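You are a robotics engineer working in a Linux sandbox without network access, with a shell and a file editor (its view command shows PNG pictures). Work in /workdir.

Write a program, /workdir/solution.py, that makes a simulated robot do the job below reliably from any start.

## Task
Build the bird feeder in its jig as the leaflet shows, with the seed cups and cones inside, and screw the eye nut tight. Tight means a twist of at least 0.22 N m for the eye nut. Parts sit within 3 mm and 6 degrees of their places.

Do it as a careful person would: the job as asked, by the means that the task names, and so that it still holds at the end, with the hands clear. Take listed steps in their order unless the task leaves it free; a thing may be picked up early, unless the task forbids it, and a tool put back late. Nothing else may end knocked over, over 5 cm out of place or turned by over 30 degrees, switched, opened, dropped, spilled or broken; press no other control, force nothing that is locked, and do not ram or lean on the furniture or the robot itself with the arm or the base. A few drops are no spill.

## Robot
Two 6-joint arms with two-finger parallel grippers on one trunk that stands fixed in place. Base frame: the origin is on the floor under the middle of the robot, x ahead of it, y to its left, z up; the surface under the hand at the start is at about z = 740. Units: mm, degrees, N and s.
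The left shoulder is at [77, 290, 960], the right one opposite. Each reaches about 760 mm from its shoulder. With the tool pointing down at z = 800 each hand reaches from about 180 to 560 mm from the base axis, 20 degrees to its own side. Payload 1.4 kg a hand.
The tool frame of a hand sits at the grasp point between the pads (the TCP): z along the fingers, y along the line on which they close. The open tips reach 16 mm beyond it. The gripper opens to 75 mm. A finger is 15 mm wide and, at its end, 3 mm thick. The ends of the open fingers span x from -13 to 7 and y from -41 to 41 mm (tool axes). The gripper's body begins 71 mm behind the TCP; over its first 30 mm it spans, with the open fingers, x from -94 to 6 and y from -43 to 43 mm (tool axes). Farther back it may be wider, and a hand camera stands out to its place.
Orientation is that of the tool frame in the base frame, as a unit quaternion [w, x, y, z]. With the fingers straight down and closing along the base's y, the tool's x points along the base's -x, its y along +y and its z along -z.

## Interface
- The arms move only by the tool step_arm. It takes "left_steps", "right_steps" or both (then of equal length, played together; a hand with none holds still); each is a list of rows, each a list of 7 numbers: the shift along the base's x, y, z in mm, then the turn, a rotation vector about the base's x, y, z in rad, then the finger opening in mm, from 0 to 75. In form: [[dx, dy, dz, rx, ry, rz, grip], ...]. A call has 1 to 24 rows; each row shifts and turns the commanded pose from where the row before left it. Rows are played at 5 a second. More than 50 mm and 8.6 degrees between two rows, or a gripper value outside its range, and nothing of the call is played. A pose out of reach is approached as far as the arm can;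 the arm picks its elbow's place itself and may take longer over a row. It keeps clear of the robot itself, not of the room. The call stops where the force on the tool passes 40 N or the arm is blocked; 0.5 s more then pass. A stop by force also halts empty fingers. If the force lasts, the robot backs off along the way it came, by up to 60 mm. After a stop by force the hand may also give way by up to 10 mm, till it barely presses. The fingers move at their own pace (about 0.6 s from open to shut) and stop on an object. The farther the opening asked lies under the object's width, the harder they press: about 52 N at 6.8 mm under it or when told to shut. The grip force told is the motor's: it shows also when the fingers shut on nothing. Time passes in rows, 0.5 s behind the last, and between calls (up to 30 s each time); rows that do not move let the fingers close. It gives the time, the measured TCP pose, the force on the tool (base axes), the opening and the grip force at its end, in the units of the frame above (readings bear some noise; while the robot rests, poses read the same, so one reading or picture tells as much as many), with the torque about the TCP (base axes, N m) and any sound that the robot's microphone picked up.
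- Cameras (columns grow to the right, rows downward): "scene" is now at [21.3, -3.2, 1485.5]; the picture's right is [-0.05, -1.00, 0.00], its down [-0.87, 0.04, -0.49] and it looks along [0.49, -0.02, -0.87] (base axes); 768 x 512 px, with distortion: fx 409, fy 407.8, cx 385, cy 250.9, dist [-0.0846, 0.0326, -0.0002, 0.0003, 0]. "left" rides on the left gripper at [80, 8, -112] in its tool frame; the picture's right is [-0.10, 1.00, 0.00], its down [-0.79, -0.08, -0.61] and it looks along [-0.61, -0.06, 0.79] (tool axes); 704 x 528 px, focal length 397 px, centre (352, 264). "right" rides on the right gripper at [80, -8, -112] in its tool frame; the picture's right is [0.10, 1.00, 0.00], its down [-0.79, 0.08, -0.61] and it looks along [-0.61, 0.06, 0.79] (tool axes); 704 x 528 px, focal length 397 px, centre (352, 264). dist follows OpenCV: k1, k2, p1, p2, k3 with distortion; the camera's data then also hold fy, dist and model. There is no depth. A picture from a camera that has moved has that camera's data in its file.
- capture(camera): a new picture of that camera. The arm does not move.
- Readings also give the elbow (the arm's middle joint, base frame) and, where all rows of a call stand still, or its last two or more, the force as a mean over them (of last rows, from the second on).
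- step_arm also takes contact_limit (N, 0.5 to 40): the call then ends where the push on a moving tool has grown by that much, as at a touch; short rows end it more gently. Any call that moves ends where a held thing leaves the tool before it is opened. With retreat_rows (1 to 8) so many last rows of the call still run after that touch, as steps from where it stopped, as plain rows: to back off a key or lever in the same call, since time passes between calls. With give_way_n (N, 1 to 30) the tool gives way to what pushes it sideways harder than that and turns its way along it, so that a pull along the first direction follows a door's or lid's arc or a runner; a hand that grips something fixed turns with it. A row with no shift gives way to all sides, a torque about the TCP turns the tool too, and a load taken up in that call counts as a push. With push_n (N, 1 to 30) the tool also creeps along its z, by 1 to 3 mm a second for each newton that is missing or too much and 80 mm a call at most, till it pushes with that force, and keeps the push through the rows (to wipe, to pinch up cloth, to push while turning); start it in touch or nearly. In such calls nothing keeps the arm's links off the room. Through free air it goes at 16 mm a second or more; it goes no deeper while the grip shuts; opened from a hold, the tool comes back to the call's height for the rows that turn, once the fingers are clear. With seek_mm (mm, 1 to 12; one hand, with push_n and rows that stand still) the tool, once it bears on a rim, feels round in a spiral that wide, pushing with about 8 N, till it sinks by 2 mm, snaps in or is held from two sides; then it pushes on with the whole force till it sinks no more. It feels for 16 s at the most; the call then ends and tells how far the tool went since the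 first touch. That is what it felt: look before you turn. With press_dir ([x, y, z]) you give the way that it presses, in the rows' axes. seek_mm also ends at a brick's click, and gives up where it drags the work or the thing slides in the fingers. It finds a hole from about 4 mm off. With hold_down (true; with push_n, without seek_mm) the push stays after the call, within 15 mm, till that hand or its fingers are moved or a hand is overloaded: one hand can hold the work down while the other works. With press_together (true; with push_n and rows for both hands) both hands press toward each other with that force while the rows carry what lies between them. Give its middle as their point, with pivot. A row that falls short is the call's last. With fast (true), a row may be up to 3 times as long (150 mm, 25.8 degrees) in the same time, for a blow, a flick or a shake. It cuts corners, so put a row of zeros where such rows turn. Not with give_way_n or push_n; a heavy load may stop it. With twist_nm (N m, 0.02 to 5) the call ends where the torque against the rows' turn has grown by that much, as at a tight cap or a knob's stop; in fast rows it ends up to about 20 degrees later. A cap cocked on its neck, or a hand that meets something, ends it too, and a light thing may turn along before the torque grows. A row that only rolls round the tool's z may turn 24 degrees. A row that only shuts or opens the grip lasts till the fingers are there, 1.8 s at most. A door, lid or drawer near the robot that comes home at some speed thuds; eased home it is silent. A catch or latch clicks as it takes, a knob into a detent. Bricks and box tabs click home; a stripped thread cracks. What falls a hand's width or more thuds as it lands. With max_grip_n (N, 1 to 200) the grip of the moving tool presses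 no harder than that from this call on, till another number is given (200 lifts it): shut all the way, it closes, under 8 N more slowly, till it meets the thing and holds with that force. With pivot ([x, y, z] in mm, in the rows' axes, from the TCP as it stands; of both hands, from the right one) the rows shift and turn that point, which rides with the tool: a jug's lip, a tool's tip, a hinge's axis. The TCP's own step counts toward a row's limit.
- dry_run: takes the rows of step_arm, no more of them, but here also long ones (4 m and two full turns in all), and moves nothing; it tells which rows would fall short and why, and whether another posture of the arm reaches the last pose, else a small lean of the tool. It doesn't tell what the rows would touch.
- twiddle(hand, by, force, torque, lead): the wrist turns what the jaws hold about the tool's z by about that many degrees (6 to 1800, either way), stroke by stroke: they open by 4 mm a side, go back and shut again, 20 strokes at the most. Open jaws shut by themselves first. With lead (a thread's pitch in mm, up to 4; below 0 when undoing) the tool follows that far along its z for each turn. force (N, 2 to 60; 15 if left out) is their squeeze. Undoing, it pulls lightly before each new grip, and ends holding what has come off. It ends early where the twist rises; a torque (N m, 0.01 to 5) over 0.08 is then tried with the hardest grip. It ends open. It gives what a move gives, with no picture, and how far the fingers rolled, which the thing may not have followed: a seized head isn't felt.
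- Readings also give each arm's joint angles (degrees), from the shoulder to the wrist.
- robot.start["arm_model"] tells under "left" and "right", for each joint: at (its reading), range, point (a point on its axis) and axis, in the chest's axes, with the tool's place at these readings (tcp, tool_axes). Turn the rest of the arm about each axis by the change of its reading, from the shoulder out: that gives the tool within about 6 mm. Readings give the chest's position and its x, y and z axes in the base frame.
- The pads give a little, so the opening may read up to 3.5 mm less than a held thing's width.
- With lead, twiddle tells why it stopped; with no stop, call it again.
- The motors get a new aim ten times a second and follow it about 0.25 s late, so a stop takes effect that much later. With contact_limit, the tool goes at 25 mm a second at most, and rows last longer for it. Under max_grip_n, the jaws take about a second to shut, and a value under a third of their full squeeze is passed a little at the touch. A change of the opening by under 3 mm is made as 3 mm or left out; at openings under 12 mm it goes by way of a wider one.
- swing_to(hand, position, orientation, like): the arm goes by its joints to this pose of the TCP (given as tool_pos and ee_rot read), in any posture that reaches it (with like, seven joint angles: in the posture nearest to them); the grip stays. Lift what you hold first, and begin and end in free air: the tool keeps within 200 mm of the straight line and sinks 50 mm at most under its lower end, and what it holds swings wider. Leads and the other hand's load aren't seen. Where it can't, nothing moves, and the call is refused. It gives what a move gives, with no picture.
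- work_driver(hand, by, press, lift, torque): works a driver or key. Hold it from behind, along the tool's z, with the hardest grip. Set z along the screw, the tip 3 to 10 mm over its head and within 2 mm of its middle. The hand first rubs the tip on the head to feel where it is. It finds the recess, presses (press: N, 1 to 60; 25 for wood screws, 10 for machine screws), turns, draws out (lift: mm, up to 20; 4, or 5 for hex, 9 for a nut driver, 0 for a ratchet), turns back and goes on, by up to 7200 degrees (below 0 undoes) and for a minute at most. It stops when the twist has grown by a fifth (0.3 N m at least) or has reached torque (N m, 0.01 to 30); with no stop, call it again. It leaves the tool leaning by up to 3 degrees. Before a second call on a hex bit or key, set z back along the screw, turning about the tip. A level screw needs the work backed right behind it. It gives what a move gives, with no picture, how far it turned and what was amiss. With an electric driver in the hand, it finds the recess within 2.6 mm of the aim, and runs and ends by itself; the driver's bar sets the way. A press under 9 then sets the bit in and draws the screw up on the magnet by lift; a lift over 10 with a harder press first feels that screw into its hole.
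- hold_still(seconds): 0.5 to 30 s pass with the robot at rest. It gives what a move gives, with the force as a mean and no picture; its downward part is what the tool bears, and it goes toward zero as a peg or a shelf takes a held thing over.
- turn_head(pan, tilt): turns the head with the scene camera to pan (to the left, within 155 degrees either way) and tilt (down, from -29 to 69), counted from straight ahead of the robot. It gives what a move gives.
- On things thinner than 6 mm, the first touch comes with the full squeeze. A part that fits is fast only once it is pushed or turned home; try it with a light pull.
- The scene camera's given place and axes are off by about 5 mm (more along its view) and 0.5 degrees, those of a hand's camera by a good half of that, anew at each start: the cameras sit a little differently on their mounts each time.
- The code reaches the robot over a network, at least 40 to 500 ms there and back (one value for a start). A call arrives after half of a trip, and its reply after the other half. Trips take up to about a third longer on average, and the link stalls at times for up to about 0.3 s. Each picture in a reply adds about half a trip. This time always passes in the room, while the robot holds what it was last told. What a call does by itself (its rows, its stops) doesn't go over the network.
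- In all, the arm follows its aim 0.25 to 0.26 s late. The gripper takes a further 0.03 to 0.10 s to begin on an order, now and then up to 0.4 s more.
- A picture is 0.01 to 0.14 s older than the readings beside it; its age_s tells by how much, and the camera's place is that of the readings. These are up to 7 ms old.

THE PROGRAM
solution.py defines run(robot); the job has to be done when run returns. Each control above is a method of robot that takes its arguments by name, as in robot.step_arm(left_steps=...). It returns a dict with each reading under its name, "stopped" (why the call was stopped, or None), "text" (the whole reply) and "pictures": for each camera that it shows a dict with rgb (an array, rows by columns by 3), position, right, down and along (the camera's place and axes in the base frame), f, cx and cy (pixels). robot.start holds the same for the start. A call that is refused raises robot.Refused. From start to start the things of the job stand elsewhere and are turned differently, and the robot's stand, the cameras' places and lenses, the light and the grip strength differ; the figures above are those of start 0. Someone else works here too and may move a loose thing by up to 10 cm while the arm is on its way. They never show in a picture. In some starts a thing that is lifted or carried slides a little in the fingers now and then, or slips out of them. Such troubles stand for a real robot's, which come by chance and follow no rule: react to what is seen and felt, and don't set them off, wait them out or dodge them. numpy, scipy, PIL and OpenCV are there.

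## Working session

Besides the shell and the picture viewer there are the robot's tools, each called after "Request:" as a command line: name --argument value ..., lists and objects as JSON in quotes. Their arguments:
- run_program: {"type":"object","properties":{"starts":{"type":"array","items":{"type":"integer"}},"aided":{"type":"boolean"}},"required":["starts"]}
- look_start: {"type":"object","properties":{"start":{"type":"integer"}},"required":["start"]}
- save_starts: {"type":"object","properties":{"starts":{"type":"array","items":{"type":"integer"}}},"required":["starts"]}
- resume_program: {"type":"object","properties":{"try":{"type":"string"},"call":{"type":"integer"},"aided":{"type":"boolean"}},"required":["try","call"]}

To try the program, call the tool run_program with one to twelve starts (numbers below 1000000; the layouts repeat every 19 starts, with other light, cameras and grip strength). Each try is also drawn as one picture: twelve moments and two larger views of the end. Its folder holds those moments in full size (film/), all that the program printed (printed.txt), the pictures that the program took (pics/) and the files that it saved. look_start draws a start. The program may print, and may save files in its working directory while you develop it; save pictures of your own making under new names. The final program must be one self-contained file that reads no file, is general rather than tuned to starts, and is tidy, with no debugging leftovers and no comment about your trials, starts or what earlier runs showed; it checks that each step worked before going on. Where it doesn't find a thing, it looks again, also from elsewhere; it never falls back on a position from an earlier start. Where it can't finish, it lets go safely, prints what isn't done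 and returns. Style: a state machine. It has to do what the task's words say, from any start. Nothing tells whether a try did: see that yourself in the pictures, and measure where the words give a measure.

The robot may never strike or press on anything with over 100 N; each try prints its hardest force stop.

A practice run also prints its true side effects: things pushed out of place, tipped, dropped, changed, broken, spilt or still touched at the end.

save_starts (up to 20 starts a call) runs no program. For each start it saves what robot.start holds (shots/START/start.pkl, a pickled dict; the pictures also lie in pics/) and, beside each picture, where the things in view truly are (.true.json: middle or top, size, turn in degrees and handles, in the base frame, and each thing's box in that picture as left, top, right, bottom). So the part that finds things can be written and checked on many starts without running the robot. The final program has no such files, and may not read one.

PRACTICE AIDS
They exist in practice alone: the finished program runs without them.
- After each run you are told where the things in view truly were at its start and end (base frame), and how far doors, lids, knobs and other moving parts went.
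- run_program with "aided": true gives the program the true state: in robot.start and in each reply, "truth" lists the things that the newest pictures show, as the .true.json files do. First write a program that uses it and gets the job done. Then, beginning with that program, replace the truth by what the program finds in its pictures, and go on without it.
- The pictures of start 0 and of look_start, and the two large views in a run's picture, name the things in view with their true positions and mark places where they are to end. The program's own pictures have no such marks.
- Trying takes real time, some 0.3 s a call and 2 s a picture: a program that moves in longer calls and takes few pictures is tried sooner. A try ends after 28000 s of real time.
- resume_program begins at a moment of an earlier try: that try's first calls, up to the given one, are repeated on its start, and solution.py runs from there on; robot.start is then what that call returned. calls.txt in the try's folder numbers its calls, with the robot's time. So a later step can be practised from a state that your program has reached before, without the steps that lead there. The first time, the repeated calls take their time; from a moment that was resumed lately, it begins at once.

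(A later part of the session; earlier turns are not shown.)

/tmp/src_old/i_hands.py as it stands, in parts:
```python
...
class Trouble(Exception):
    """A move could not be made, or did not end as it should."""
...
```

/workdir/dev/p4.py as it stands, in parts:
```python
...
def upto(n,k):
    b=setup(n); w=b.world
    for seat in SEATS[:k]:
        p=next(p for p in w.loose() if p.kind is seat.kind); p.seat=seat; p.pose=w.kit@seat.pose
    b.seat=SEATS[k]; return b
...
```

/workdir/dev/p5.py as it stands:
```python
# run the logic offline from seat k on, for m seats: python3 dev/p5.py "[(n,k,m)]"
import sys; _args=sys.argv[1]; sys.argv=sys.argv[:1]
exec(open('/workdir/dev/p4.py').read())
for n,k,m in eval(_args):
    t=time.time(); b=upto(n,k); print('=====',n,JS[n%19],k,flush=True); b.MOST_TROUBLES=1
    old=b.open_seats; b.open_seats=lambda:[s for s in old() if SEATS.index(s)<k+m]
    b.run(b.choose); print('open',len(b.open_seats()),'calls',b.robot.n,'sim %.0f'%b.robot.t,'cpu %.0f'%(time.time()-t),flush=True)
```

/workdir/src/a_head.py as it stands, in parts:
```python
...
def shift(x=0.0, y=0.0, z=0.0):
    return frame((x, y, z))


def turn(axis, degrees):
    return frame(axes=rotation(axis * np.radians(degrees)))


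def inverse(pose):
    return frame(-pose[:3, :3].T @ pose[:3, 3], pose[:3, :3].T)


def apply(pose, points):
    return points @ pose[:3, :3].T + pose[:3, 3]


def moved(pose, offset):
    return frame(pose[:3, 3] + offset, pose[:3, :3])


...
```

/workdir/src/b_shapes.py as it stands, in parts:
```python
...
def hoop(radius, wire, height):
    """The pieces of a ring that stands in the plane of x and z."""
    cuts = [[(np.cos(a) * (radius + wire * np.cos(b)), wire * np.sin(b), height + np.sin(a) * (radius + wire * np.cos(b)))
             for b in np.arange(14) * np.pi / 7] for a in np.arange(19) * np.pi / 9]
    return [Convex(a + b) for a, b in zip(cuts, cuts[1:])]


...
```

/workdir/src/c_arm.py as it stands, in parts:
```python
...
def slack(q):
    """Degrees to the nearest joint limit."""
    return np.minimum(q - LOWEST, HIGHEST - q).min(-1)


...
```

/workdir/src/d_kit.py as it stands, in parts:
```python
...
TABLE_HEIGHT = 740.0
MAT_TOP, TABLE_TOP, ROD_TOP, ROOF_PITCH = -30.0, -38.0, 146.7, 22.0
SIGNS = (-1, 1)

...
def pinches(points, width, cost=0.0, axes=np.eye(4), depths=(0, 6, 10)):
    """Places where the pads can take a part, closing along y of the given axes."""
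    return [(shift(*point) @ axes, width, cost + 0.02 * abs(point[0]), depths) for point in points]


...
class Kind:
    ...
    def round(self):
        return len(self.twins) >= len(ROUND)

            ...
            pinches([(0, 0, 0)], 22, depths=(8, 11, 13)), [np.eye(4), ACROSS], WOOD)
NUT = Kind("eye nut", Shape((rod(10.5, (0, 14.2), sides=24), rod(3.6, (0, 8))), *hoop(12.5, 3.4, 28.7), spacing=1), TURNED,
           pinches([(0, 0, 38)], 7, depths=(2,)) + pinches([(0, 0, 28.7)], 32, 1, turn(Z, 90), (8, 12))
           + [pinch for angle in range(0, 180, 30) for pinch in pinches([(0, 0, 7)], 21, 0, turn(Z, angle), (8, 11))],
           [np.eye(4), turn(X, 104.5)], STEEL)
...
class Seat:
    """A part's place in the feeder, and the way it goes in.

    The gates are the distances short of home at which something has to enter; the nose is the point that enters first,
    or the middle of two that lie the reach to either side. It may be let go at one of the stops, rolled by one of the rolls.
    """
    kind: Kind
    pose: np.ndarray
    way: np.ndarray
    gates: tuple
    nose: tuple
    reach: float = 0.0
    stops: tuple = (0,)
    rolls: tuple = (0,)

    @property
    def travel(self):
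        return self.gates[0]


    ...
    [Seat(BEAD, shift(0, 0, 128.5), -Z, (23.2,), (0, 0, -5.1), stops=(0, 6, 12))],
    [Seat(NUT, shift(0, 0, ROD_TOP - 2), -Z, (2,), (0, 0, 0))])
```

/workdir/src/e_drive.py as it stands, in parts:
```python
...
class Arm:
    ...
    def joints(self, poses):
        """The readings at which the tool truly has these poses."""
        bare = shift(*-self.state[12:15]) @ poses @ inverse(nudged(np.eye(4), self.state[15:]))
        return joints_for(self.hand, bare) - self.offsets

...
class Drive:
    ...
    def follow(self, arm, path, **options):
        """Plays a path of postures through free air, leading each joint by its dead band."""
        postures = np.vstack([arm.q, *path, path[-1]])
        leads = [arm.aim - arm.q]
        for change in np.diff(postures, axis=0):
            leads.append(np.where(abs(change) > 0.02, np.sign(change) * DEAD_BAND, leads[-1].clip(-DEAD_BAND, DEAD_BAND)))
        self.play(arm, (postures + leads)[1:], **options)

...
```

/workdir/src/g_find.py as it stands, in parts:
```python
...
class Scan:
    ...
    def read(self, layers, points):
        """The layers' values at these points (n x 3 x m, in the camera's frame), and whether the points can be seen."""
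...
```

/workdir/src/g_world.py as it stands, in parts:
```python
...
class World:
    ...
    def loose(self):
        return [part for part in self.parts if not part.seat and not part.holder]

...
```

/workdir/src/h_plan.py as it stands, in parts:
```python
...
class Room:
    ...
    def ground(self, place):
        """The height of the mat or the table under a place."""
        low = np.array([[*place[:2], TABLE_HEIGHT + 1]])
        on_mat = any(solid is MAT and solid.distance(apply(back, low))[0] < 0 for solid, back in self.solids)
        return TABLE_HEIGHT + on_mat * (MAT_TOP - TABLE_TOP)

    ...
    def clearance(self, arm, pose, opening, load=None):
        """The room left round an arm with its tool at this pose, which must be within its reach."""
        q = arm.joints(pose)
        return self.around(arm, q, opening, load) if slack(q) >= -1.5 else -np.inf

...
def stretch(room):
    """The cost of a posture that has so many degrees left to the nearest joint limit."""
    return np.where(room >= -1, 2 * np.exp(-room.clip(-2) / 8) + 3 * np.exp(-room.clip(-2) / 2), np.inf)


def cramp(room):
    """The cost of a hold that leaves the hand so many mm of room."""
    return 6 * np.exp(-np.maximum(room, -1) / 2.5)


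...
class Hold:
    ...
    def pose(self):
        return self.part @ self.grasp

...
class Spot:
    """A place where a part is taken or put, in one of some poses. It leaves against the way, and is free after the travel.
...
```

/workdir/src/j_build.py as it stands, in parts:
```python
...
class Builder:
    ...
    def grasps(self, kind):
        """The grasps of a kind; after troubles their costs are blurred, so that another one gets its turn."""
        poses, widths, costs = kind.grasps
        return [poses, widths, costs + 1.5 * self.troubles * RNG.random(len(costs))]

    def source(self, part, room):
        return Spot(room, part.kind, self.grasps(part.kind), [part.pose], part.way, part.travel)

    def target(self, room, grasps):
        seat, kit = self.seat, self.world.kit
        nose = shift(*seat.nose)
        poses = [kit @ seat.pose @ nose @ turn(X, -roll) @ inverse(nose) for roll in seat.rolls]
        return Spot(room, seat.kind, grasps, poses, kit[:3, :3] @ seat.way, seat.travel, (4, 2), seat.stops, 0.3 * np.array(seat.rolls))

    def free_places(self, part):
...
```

```bash
cd /workdir && python3 - <<'E'
p='src/j_build.py'; s=open(p).read()
s=s.replace("""        return Spot(room, part.kind, self.grasps(part.kind), [part.pose], part.way, part.travel)
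""","""        sunk = room.ground(part.pose[:3, 3]) - apply(part.pose, part.shape.corners)[:, 2].min()
        return Spot(room, part.kind, self.grasps(part.kind), [moved(part.pose, np.clip(sunk, 0, 2) * Z)], part.way, part.travel)
""")
s=s.replace("""        poses = [kit @ seat.pose @ nose @ turn(X, -roll) @ inverse(nose) for roll in seat.rolls]
        return Spot(room, seat.kind, grasps, poses, kit[:3, :3] @ seat.way, seat.travel, (4, 2), seat.stops, 0.3 * np.array(seat.rolls))
""","""        poses = [kit @ seat.pose @ nose @ turn(X, -roll) @ turn(Z, spin) @ inverse(nose) for roll in seat.rolls for spin in seat.spins]
        costs = np.repeat(0.3 * np.array(seat.rolls), len(seat.spins))
        return Spot(room, seat.kind, grasps, poses, kit[:3, :3] @ seat.way, seat.travel, (4, 2), seat.stops, costs)
""")
open(p,'w').write(s)
p='src/d_kit.py'; s=open(p).read()
s=s.replace("""    rolls: tuple = (0,)
""","""    rolls: tuple = (0,)
    spins: tuple = (0,)
""")
s=s.replace("""    [Seat(NUT, shift(0, 0, ROD_TOP - 2), -Z, (2,), (0, 0, 0))])""","""    [Seat(NUT, shift(0, 0, ROD_TOP - 6), -Z, (6,), (0, 0, 0), spins=range(0, 180, 15))])""")
open(p,'w').write(s)
p='src/i_hands.py'; s=open(p).read()
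s+='''

class Screwing:
    """Turns the eye nut down the rod in strokes: the leaning hand swings round the rod, lets go and swings back."""

    OPENING = 50

    def __init__(self, hands, nut):
        self.hands, self.drive, self.world, self.nut = hands, hands.drive, hands.world, nut
        self.arm, self.lean, self.first, self.last = self.plan()

    def height(self):
        return (inverse(self.world.kit) @ self.nut.pose)[2, 3]

    def spin(self):
        return np.degrees(np.arctan2(*(inverse(self.world.kit) @ self.nut.pose)[1::-1, 0]))

    def tool(self, lean, azimuth, height):
        return self.world.kit @ shift(z=height + EYE) @ turn(Z, azimuth) @ turn(Y, 180 - lean) @ shift(1.3, 0, -6)

    def plan(self):
        """The arm, its lean, and the azimuths between which it swings."""
        room, azimuths, options = self.world.room(None, [self.nut]), np.arange(-140, 141, 10), []
        for arm, lean in itertools.product(self.drive.arms, range(20, 70, 5)):
            tools = np.array([[self.tool(lean, azimuth, height) for azimuth in azimuths] for height in (ROD_TOP, NUT_HOME)])
            costs = stretch(slack(arm.joints(tools)).min(0) - 4) + (lean / 45) ** 2
            costs += [cramp(room.clearance(arm, tool, self.OPENING) - 5) if cost < 9 else 0 for tool, cost in zip(tools[1], costs)]
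            options += [(costs[k:k + count + 1].max() + 15 / count, arm, lean, azimuths[k + count], azimuths[k])
                        for count in (9, 18) for k in range(len(azimuths) - count)]
        cost, *choice = min(options, key=lambda option: option[0])
        if cost > 15:
            raise Trouble("no hand can turn the eye nut")
        return choice

    def swing(self, start, end, heights, pace, **options):
        count = int(abs(end - start) / pace) + 3
        speed = np.minimum(np.minimum(np.arange(1, count + 1), np.arange(count, 0, -1)) / 3, 1)
        shares = np.cumsum(speed) / speed.sum()
        tools = [self.tool(self.lean, start + share * (end - start), np.interp(share, (0, 1), heights)) for share in shares]
        self.drive.follow(self.arm, self.arm.joints(np.array(tools)), **options)
'''
open(p,'w').write(s)
p='src/d_kit.py'; s=open(p).read()
s=s.replace("MAT_TOP, TABLE_TOP, ROD_TOP, ROOF_PITCH = -30.0, -38.0, 146.7, 22.0","MAT_TOP, TABLE_TOP, ROD_TOP, ROOF_PITCH = -30.0, -38.0, 146.7, 22.0\nNUT_HOME, EYE = 133.6, 28.7")
s=s.replace("*hoop(12.5, 3.4, 28.7)","*hoop(12.5, 3.4, EYE)").replace("pinches([(0, 0, 28.7)], 32","pinches([(0, 0, EYE)], 32")
open(p,'w').write(s)
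E
cat > /tmp/q.py <<'E'
import sys; sys.argv=sys.argv[:1]
exec(open('/workdir/dev/p4.py').read())
for n in (0,1,3,4,5,6,7,10,12,13,15):
    b=upto(n,19); nut=b.world.loose()[0]; t=time.time(); s=Screwing(b.hands,nut)
    q=s.arm.joints(np.array([s.tool(s.lean,a,140) for a in (s.first,(s.first+s.last)/2,s.last)]))
    print(n,JS[n],s.arm.hand,s.lean,s.first,s.last,q.round().tolist(),'%.1f'%(time.time()-t))
E
export OMP_NUM_THREADS=1; (timeout 500 python3 dev/p5.py "[(n,17,3) for n in (0,1,2,3,4,5,6,7,8,9)]" > /tmp/a.txt 2>&1 &) ; python3 /tmp/q.py; timeout 300 python3 dev/p5.py "[(n,17,3) for n in range(10,19)]" 2>&1 | grep -v "is in\|-- fit" | cut -c1-170; sleep 30;  grep -v "is in\|-- fit" /tmp/a.txt| cut -c1-170
```

```text
   FAKE: out of reach [24.51  8.71 83.66 86.56 89.65 23.58]
   FAKE: out of reach [20.38  8.58 84.18 86.22 90.2  19.49]
0 (445, -75) right 25 80 -10 [[27.0, 30.0, 73.0, 61.0, 70.0, -50.0], [30.0, 24.0, 82.0, 48.0, 88.0, -5.0], [33.0, 28.0, 76.0, 57.0, 107.0, 41.0]] 0.2
1 (495, -25) right 35 80 -10 [[27.0, 41.0, 57.0, 59.0, 63.0, -48.0], [32.0, 31.0, 76.0, 38.0, 88.0, -3.0], [38.0, 39.0, 62.0, 54.0, 115.0, 42.0]] 0.2
3 (445, -25) right 30 80 -10 [[31.0, 32.0, 71.0, 56.0, 68.0, -45.0], [36.0, 26.0, 82.0, 43.0, 90.0, 1.0], [40.0, 33.0, 70.0, 57.0, 113.0, 46.0]] 0.2
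4 (495, -125) right 30 70 -20 [[17.0, 32.0, 71.0, 58.0, 67.0, -49.0], [22.0, 25.0, 83.0, 42.0, 88.0, -3.0], [26.0, 30.0, 74.0, 54.0, 111.0, 42.0]] 0.1
5 (395, 75) left 20 10 -80 [[36.0, 22.0, 84.0, 60.0, 104.0, 44.0], [34.0, 19.0, 88.0, 53.0, 90.0, -1.0], [32.0, 23.0, 83.0, 61.0, 75.0, -46.0]] 0.2
6 (445, 75) left 25 10 -80 [[33.0, 28.0, 76.0, 57.0, 107.0, 41.0], [30.0, 24.0, 82.0, 48.0, 88.0, -5.0], [27.0, 30.0, 73.0, 61.0, 70.0, -50.0]] 0.2
7 (395, -25) right 25 80 -10 [[36.0, 25.0, 80.0, 56.0, 73.0, -41.0], [40.0, 21.0, 86.0, 47.0, 92.0, 4.0], [43.0, 27.0, 78.0, 60.0, 110.0, 50.0]] 0.2
10 (395, 25) left 25 10 -80 [[43.0, 27.0, 78.0, 60.0, 110.0, 50.0], [40.0, 21.0, 86.0, 47.0, 92.0, 4.0], [36.0, 25.0, 80.0, 56.0, 73.0, -41.0]] 0.2
12 (445, -125) right 25 70 -20 [[21.0, 24.0, 82.0, 57.0, 71.0, -46.0], [24.0, 19.0, 90.0, 46.0, 90.0, -1.0], [28.0, 23.0, 83.0, 56.0, 108.0, 45.0]] 0.2
13 (495, 25) left 35 10 -80 [[38.0, 39.0, 62.0, 54.0, 115.0, 42.0], [32.0, 31.0, 76.0, 38.0, 88.0, -3.0], [27.0, 41.0, 57.0, 59.0, 63.0, -48.0]] 0.2
15 (495, -75) right 30 70 -20 [[23.0, 36.0, 65.0, 58.0, 69.0, -43.0], [28.0, 30.0, 76.0, 45.0, 91.0, 2.0], [32.0, 38.0, 62.0, 61.0, 113.0, 48.0]] 0.2
===== 10 (395, 25) 17
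   == take ridge board [ 39 382 -21] for 17 call 4 cost 5.1 left g [ 2.2  0.  17.8] z [ 0.2  0.  -1. ] [-0.  -0.2 -1. ] stop 8 sl 18  1s
   == take spacer [-163 -317  -24] for 18 call 22 cost 9.9 right g [-2.4 -0.  12.8] z [-0.1  0.  -1. ] [ 0.2 -0.1 -1. ] stop 6 sl 10  0s
   FAKE: out of reach [ 52.88  43.5   49.34  86.06 100.09 -95.92]
   FAKE: out of reach [ 53.4   44.07  48.91  86.36 100.45 -97.36]
   FAKE: out of reach [ 53.4   44.07  48.91  86.36 100.45 -97.36]
   == take eye nut [-155 -469  -22] for 19 call 41 cost 13.8 right g [ -0.  -10.4   3.5] z [-0.1  0.1 -1. ] [ 0.   0.1 -1. ] stop 0 sl 16 RELAY 9s
   -- set_down eye nut [-155 -469    5] for 19 call 49 cost 13.2 right g [ 0.  10.4  3.5] z [-0.1  0.1 -1. ] [ 0.   0.1 -1. ] stop 0 sl 16 RELAY 8s
   == take eye nut [-160 -381  -18] for 19 call 57 cost 7.8 right g [ 0.  10.9  8.6] z [ 0.  -0.4 -0.9] [ 0.3  1.  -0.2] stop 0 sl 29  0s
open 0 calls 75 sim 183 cpu 23
===== 11 (445, -25) 17
Trouble: no way was found to take a ridge board.
Trouble: no way was found to take a ridge board.
open 3 calls 6 sim 10 cpu 14
===== 12 (445, -125) 17
   == take ridge board [-39 459 -34] for 17 call 4 cost 8.7 left g [25.8  0.  15.1] z [ 0.3  0.5 -0.8] [-0.  -0.6 -0.8] stop 8 sl 34  1s
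   == take spacer [ -93 -401  -25] for 18 call 23 cost 8.6 right g [ 0.1  0.  13. ] z [-0. -0. -1.] [-0.  0. -1.] stop 0 sl 9  3s
   == take eye nut [ -10 -435  -28] for 19 call 44 cost 8.8 right g [ 0.   8.2 14.3] z [ 0.4 -0.5 -0.7] [ 0.5 -0.5 -0.6] stop 0 sl 27  0s
open 0 calls 65 sim 167 cpu 6
===== 13 (495, 25) 17
   == take ridge board [ 40 382 -21] for 17 call 4 cost 6.2 left g [-6.1  0.  16.3] z [ 0.5  0.  -0.9] [-0.  -0.5 -0.9] stop 8 sl 20  1s
   == take spacer [ -86 -286  -24] for 18 call 22 cost 12.7 right g [ -6.4  -0.  -11.3] z [ 0.2 -0.4 -0.9] [ 0.4  0.2 -0.9] stop 6 sl 36  0s
   == take eye nut [-138 -424  -20] for 19 call 40 cost 9.4 right g [-0.  -9.4 12.8] z [ 0.5 -0.3 -0.8] [ 0.7 -0.4 -0.5] stop 0 sl 15  0s
open 0 calls 59 sim 149 cpu 4
===== 14 (495, -125) 17
Trouble: no way was found to take a ridge board.
Trouble: no way was found to take a ridge board.
open 3 calls 6 sim 8 cpu 11
===== 15 (495, -75) 17
Trouble: no way was found to take a ridge board.
Trouble: no way was found to take a ridge board.
open 3 calls 6 sim 10 cpu 11
===== 16 (445, -25) 17
   == take ridge board [ 40 382 -22] for 17 call 4 cost 6.0 left g [-6.1  0.  16.3] z [ 0.5  0.  -0.9] [-0.  -0.5 -0.9] stop 8 sl 29  1s
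   == take spacer [ -19 -394  -25] for 18 call 22 cost 12.1 right g [ 2.4  0.  12.8] z [-0.2 -0.1 -1. ] [ 0.2 -0.1 -1. ] stop 6 sl 8  1s
   == take eye nut [-102 -381  -13] for 19 call 41 cost 6.7 right g [ 0.  10.9  8.6] z [-0.3  0.3 -0.9] [ 1.  -0.  -0.2] stop 0 sl 31  0s
open 0 calls 59 sim 140 cpu 4
===== 17 (395, 25) 17
   == take ridge board [102 450 -34] for 17 call 4 cost 6.3 left g [ 2.2  0.  17.8] z [ 0.1  0.  -1. ] [-0.  -0.2 -1. ] stop 8 sl 18  1s
   == take spacer [ -29 -429  -33] for 18 call 23 cost 10.9 right g [  2.2   0.  -12.8] z [-0.  -0.2 -1. ] [ 0.1  0.1 -1. ] stop 6 sl 11  1s
   == take eye nut [-128 -409  -17] for 19 call 43 cost 7.6 right g [ 0.  10.9  8.6] z [-0.2 -0.4 -0.9] [ 0.3  1.  -0.2] stop 0 sl 29  0s
open 0 calls 60 sim 142 cpu 5
===== 18 (445, 75) 17
Trouble: no way was found to take a ridge board.
Trouble: no way was found to take a ridge board.
open 3 calls 6 sim 9 cpu 16
   FAKE: out of reach [24.51  8.71 83.66 86.56 89.65 23.58]
   FAKE: out of reach [20.38  8.58 84.18 86.22 90.2  19.49]
===== 0 (445, -75) 17
   == take ridge board [ -6 464 -27] for 17 call 4 cost 8.6 left g [42.1  0.  16.3] z [ 0.4  0.4 -0.8] [-0.  -0.5 -0.9] stop 8 sl 28  1s
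   == take spacer [-106 -356  -24] for 18 call 23 cost 8.9 right g [ -0.1   0.  -13. ] z [ 0.  0. -1.] [ 0.  0. -1.] stop 0 sl 10  3s
   FAKE: out of reach [23.77 38.78 54.18 86.46 90.39 99.03]
   FAKE: out of reach [ 24.85  39.8   54.43  86.93  90.52 100.23]
   FAKE: out of reach [ 24.85  39.8   54.43  86.93  90.52 100.23]
   == take eye nut [   7 -439  -26] for 19 call 43 cost 10.3 right g [ -0.  -11.    6.7] z [-0.2 -0.1 -1. ] [ 1.  -0.3  0. ] stop 0 sl 10  0s
   FAKE: out of reach [-20.89  76.77  28.55  86.11  99.47 -38.74]
   FAKE: out of reach [-20.89  76.77  28.55  86.11  99.47 -38.74]
open 0 calls 62 sim 157 cpu 7
===== 1 (495, -25) 17
   == take ridge board [-19 452 -34] for 17 call 3 cost 9.4 left g [25.8  0.  15.1] z [ 0.5  0.3 -0.8] [-0.  -0.6 -0.8] stop 8 sl 32  0s
   == take spacer [ -46 -392  -25] for 18 call 22 cost 13.2 right g [ -4.4  -0.  -12.3] z [ 0.4 -0.  -0.9] [ 0.3  0.2 -0.9] stop 6 sl 21  0s
   == take eye nut [  26 -444  -22] for 19 call 40 cost 5.9 right g [ 0.  10.9  8.6] z [-0.1 -0.2 -1. ] [ 0.5  0.9 -0.2] stop 0 sl 37  0s
open 0 calls 56 sim 133 cpu 3
===== 2 (445, -75) 17
   == take ridge board [ 40 438 -28] for 17 call 4 cost 6.5 left g [ 6.1  0.  16.3] z [ 0.4 -0.4 -0.8] [-0.  -0.5 -0.9] stop 8 sl 24  0s
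   == take spacer [ -55 -406  -25] for 18 call 22 cost 9.8 right g [ -0.1   0.  -13. ] z [ 0. -0. -1.] [ 0.  0. -1.] stop 0 sl 10  1s
   FAKE: out of reach [ 24.85  39.82  53.71  87.    90.52 100.23]
   FAKE: out of reach [ 24.85  39.82  53.71  87.    90.52 100.23]
   == take eye nut [  33 -424  -25] for 19 call 42 cost 27.0 right g [ 0.   5.2 -2.7] z [ 0.6 -0.3 -0.7] [ 0.4 -0.6 -0.7] stop 0 sl 0 RELAY 8s
   -- set_down eye nut [  34 -425    2] for 19 call 50 cost 13.4 right g [-0.2  7.2 -3.2] z [ 0.6 -0.3 -0.7] [-0.  -0.7 -0.7] stop 0 sl 16 RELAY 7s
   == take eye nut [-160 -354  -18] for 19 call 58 cost 7.4 right g [ 0.  10.9  8.6] z [ 0.   0.4 -0.9] [ 1.  -0.  -0.2] stop 0 sl 24  0s
open 0 calls 77 sim 184 cpu 20
===== 3 (445, -25) 17
   == take ridge board [ 73 453 -32] for 17 call 3 cost 6.6 left g [-6.1  0.  16.3] z [ 0.   0.5 -0.9] [-0.  -0.5 -0.9] stop 8 sl 29  1s
   == take spacer [-145 -434  -32] for 18 call 22 cost 11.3 right g [ -4.4  -0.  -12.3] z [ 0.1 -0.3 -0.9] [ 0.3  0.2 -0.9] stop 6 sl 30  1s
   == take eye nut [-158 -390  -15] for 19 call 40 cost 6.7 right g [ 0.  10.9  8.6] z [-0.4 -0.2 -0.9] [ 1.  -0.  -0.2] stop 0 sl 31  0s
open 0 calls 59 sim 143 cpu 5
===== 4 (495, -125) 17
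   == take ridge board [ 97 401 -24] for 17 call 4 cost 8.2 left g [45.3  0.  13.6] z [ 0.7  0.2 -0.7] [-0.  -0.8 -0.6] stop 8 sl 33  1s
   == take spacer [  31 -441  -33] for 18 call 23 cost 12.7 right g [-2.4 -0.  12.8] z [ 0.1  0.1 -1. ] [ 0.1 -0.1 -1. ] stop 6 sl 10  0s
   == take eye nut [-142 -310  -15] for 19 call 44 cost 6.7 right g [ 0.  10.9  8.6] z [-0.  -0.4 -0.9] [ 1.  -0.3 -0.2] stop 0 sl 30  0s
open 0 calls 61 sim 149 cpu 3
===== 5 (395, 75) 17
   == take ridge board [121 440 -38] for 17 call 4 cost 9.7 left g [18.1  0.  18. ] z [ 0.  0. -1.] [ 0.  0. -1.] stop 0 sl 16  0s
   == take spacer [-136 -270  -24] for 18 call 22 cost 9.6 left g [ 2.4  0.  12.8] z [-0.1 -0.1 -1. ] [-0.  -0.2 -1. ] stop 6 sl 16  1s
   == take eye nut [ -28 -428  -25] for 19 call 42 cost 9.1 right g [ 0.  10.9  8.6] z [-0.4  0.2 -0.9] [ 0.3  1.  -0.2] stop 0 sl 36  0s
open 0 calls 61 sim 149 cpu 5
===== 6 (445, 75) 17
   == take ridge board [ 12 453 -29] for 17 call 4 cost 7.7 left g [40.2  0.  17.2] z [ 0.4  0.1 -0.9] [-0.  -0.3 -0.9] stop 8 sl 24  1s
   == take spacer [ -61 -438  -33] for 18 call 23 cost 20.8 right g [ 0.1  0.  13. ] z [ 0.  0. -1.] [-0.  0. -1.] stop 0 sl 50 RELAY 17s
   -- set_down spacer [ -60 -438   -5] for 18 call 30 cost 15.0 right g [ 0.   0.1 13. ] z [ 0.  0. -1.] [-0.  0. -1.] stop 0 sl 50 RELAY 14s
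   == take spacer [-160 -105  -27] for 18 call 38 cost 10.0 left g [ -0.1   0.  -13. ] z [ 0.  0. -1.] [-0.  0. -1.] stop 0 sl 10  1s
   == take eye nut [  59 -433  -20] for 19 call 60 cost 12.1 right g [ 0.   9.4 12.8] z [ 0.7 -0.2 -0.7] [ 0.8 -0.2 -0.5] stop 0 sl 1  0s
open 0 calls 80 sim 188 cpu 38
===== 7 (395, -25) 17
   == take ridge board [-64 474 -37] for 17 call 4 cost 9.9 left g [20.2  0.  17.8] z [ 0.2  0.  -1. ] [-0.  -0.2 -1. ] stop 0 sl 16  0s
   == take spacer [-115 -257  -24] for 18 call 22 cost 8.6 right g [  0.1  -0.  -13. ] z [ 0.  0. -1.] [ 0.  0. -1.] stop 0 sl 9  3s
   == take eye nut [-115 -355  -28] for 19 call 43 cost 0.9 right g [ 2.7  0.  39.2] z [ 0.  -0.3 -0.9] [ 0.2  0.2 -0.9] stop 0 sl 28  0s
open 0 calls 60 sim 147 cpu 6
===== 8 (495, -125) 17
   == take ridge board [-58 393 -22] for 17 call 4 cost 9.0 left g [ 9.3  0.  13.6] z [ 0.8 -0.1 -0.6] [-0.  -0.8 -0.6] stop 8 sl 21  0s
   == take spacer [ -52 -403  -25] for 18 call 22 cost 10.5 right g [ -2.4   0.  -12.8] z [-0.   0.2 -1. ] [ 0.1 -0.1 -1. ] stop 6 sl 10  0s
   == take eye nut [-148 -240  -16] for 19 call 41 cost 10.9 right g [ 0.  11.   6.7] z [-0.3  0.1 -1. ] [ 0.5  0.9 -0. ] stop 0 sl 10  0s
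open 0 calls 59 sim 145 cpu 4
===== 9 (445, -25) 17
   == take ridge board [ 30 448 -30] for 17 call 4 cost 6.8 left g [40.2  0.  17.2] z [ 0.4 -0.1 -0.9] [-0.  -0.3 -0.9] stop 8 sl 19  1s
   == take spacer [ -85 -292  -24] for 18 call 23 cost 9.7 right g [ 2.4  0.  12.8] z [-0.1 -0.1 -1. ] [ 0.2 -0.1 -1. ] stop 6 sl 8  0s
   == take eye nut [-122 -336  -17] for 19 call 42 cost 14.0 right g [ -0.  -10.4   3.5] z [-0. -0. -1.] [ 0.   0.1 -1. ] stop 0 sl 33 RELAY 7s
   -- set_down eye nut [-122 -336   10] for 19 call 50 cost 12.8 right g [ 0.1 12.3  2.9] z [-0. -0. -1.] [-0.   0.1 -1. ] stop 0 sl 44 RELAY 6s
   == take eye nut [-134 -379  -18] for 19 call 58 cost 9.2 right g [-0.  -9.4 12.8] z [ 0.4 -0.6 -0.7] [ 0.7 -0.4 -0.5] stop 0 sl 19  0s
open 0 calls 75 sim 171 cpu 17
```

```bash
cd /workdir; ls; wc -l src/*.py dev/*.py
```

```text
__pycache__
bak
dev
pics
runs
shots
solution.py
src
start0
survey
    97 src/a_head.py
   169 src/b_shapes.py
   109 src/c_arm.py
   186 src/d_kit.py
   167 src/e_drive.py
   243 src/f_vision.py
   276 src/g_find.py
   249 src/g_world.py
   373 src/h_plan.py
   307 src/i_hands.py
   259 src/j_build.py
     4 dev/all.py
    28 dev/ba.py
    35 dev/base0.py
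    23 dev/base1.py
    14 dev/cam.py
    22 dev/fake.py
    41 dev/fitpar.py
    84 dev/hook.py
    11 dev/jl.py
    29 dev/kin.py
    16 dev/ks.py
    48 dev/model.py
    14 dev/mos.py
    36 dev/p1.py
    30 dev/p2.py
    14 dev/p3.py
    30 dev/p4.py
     7 dev/p5.py
    11 dev/sv.py
    20 dev/t1.py
     8 dev/t10.py
    15 dev/t11.py
     5 dev/t12.py
    13 dev/t13.py
    13 dev/t14.py
    11 dev/t15.py
    50 dev/t16.py
    31 dev/t17.py
    18 dev/t18.py
    17 dev/t19.py
    17 dev/t2.py
    23 dev/t20.py
    51 dev/t21.py
    16 dev/t22.py
    15 dev/t23.py
    19 dev/t24.py
    11 dev/t25.py
    12 dev/t3.py
    15 dev/t4.py
    27 dev/t5.py
    24 dev/t6.py
    13 dev/t7.py
    33 dev/t8.py
    11 dev/t9.py
    23 dev/viz.py
    14 dev/x1.py
    30 dev/x2.py
    15 dev/x3.py
    94 dev/x4.py
    23 dev/x5.py
    30 dev/x6.py
    12 dev/x7.py
     9 dev/x8.py
    25 dev/x9.py
    30 dev/xb.py
    17 dev/zoom.py
  3742 total
```

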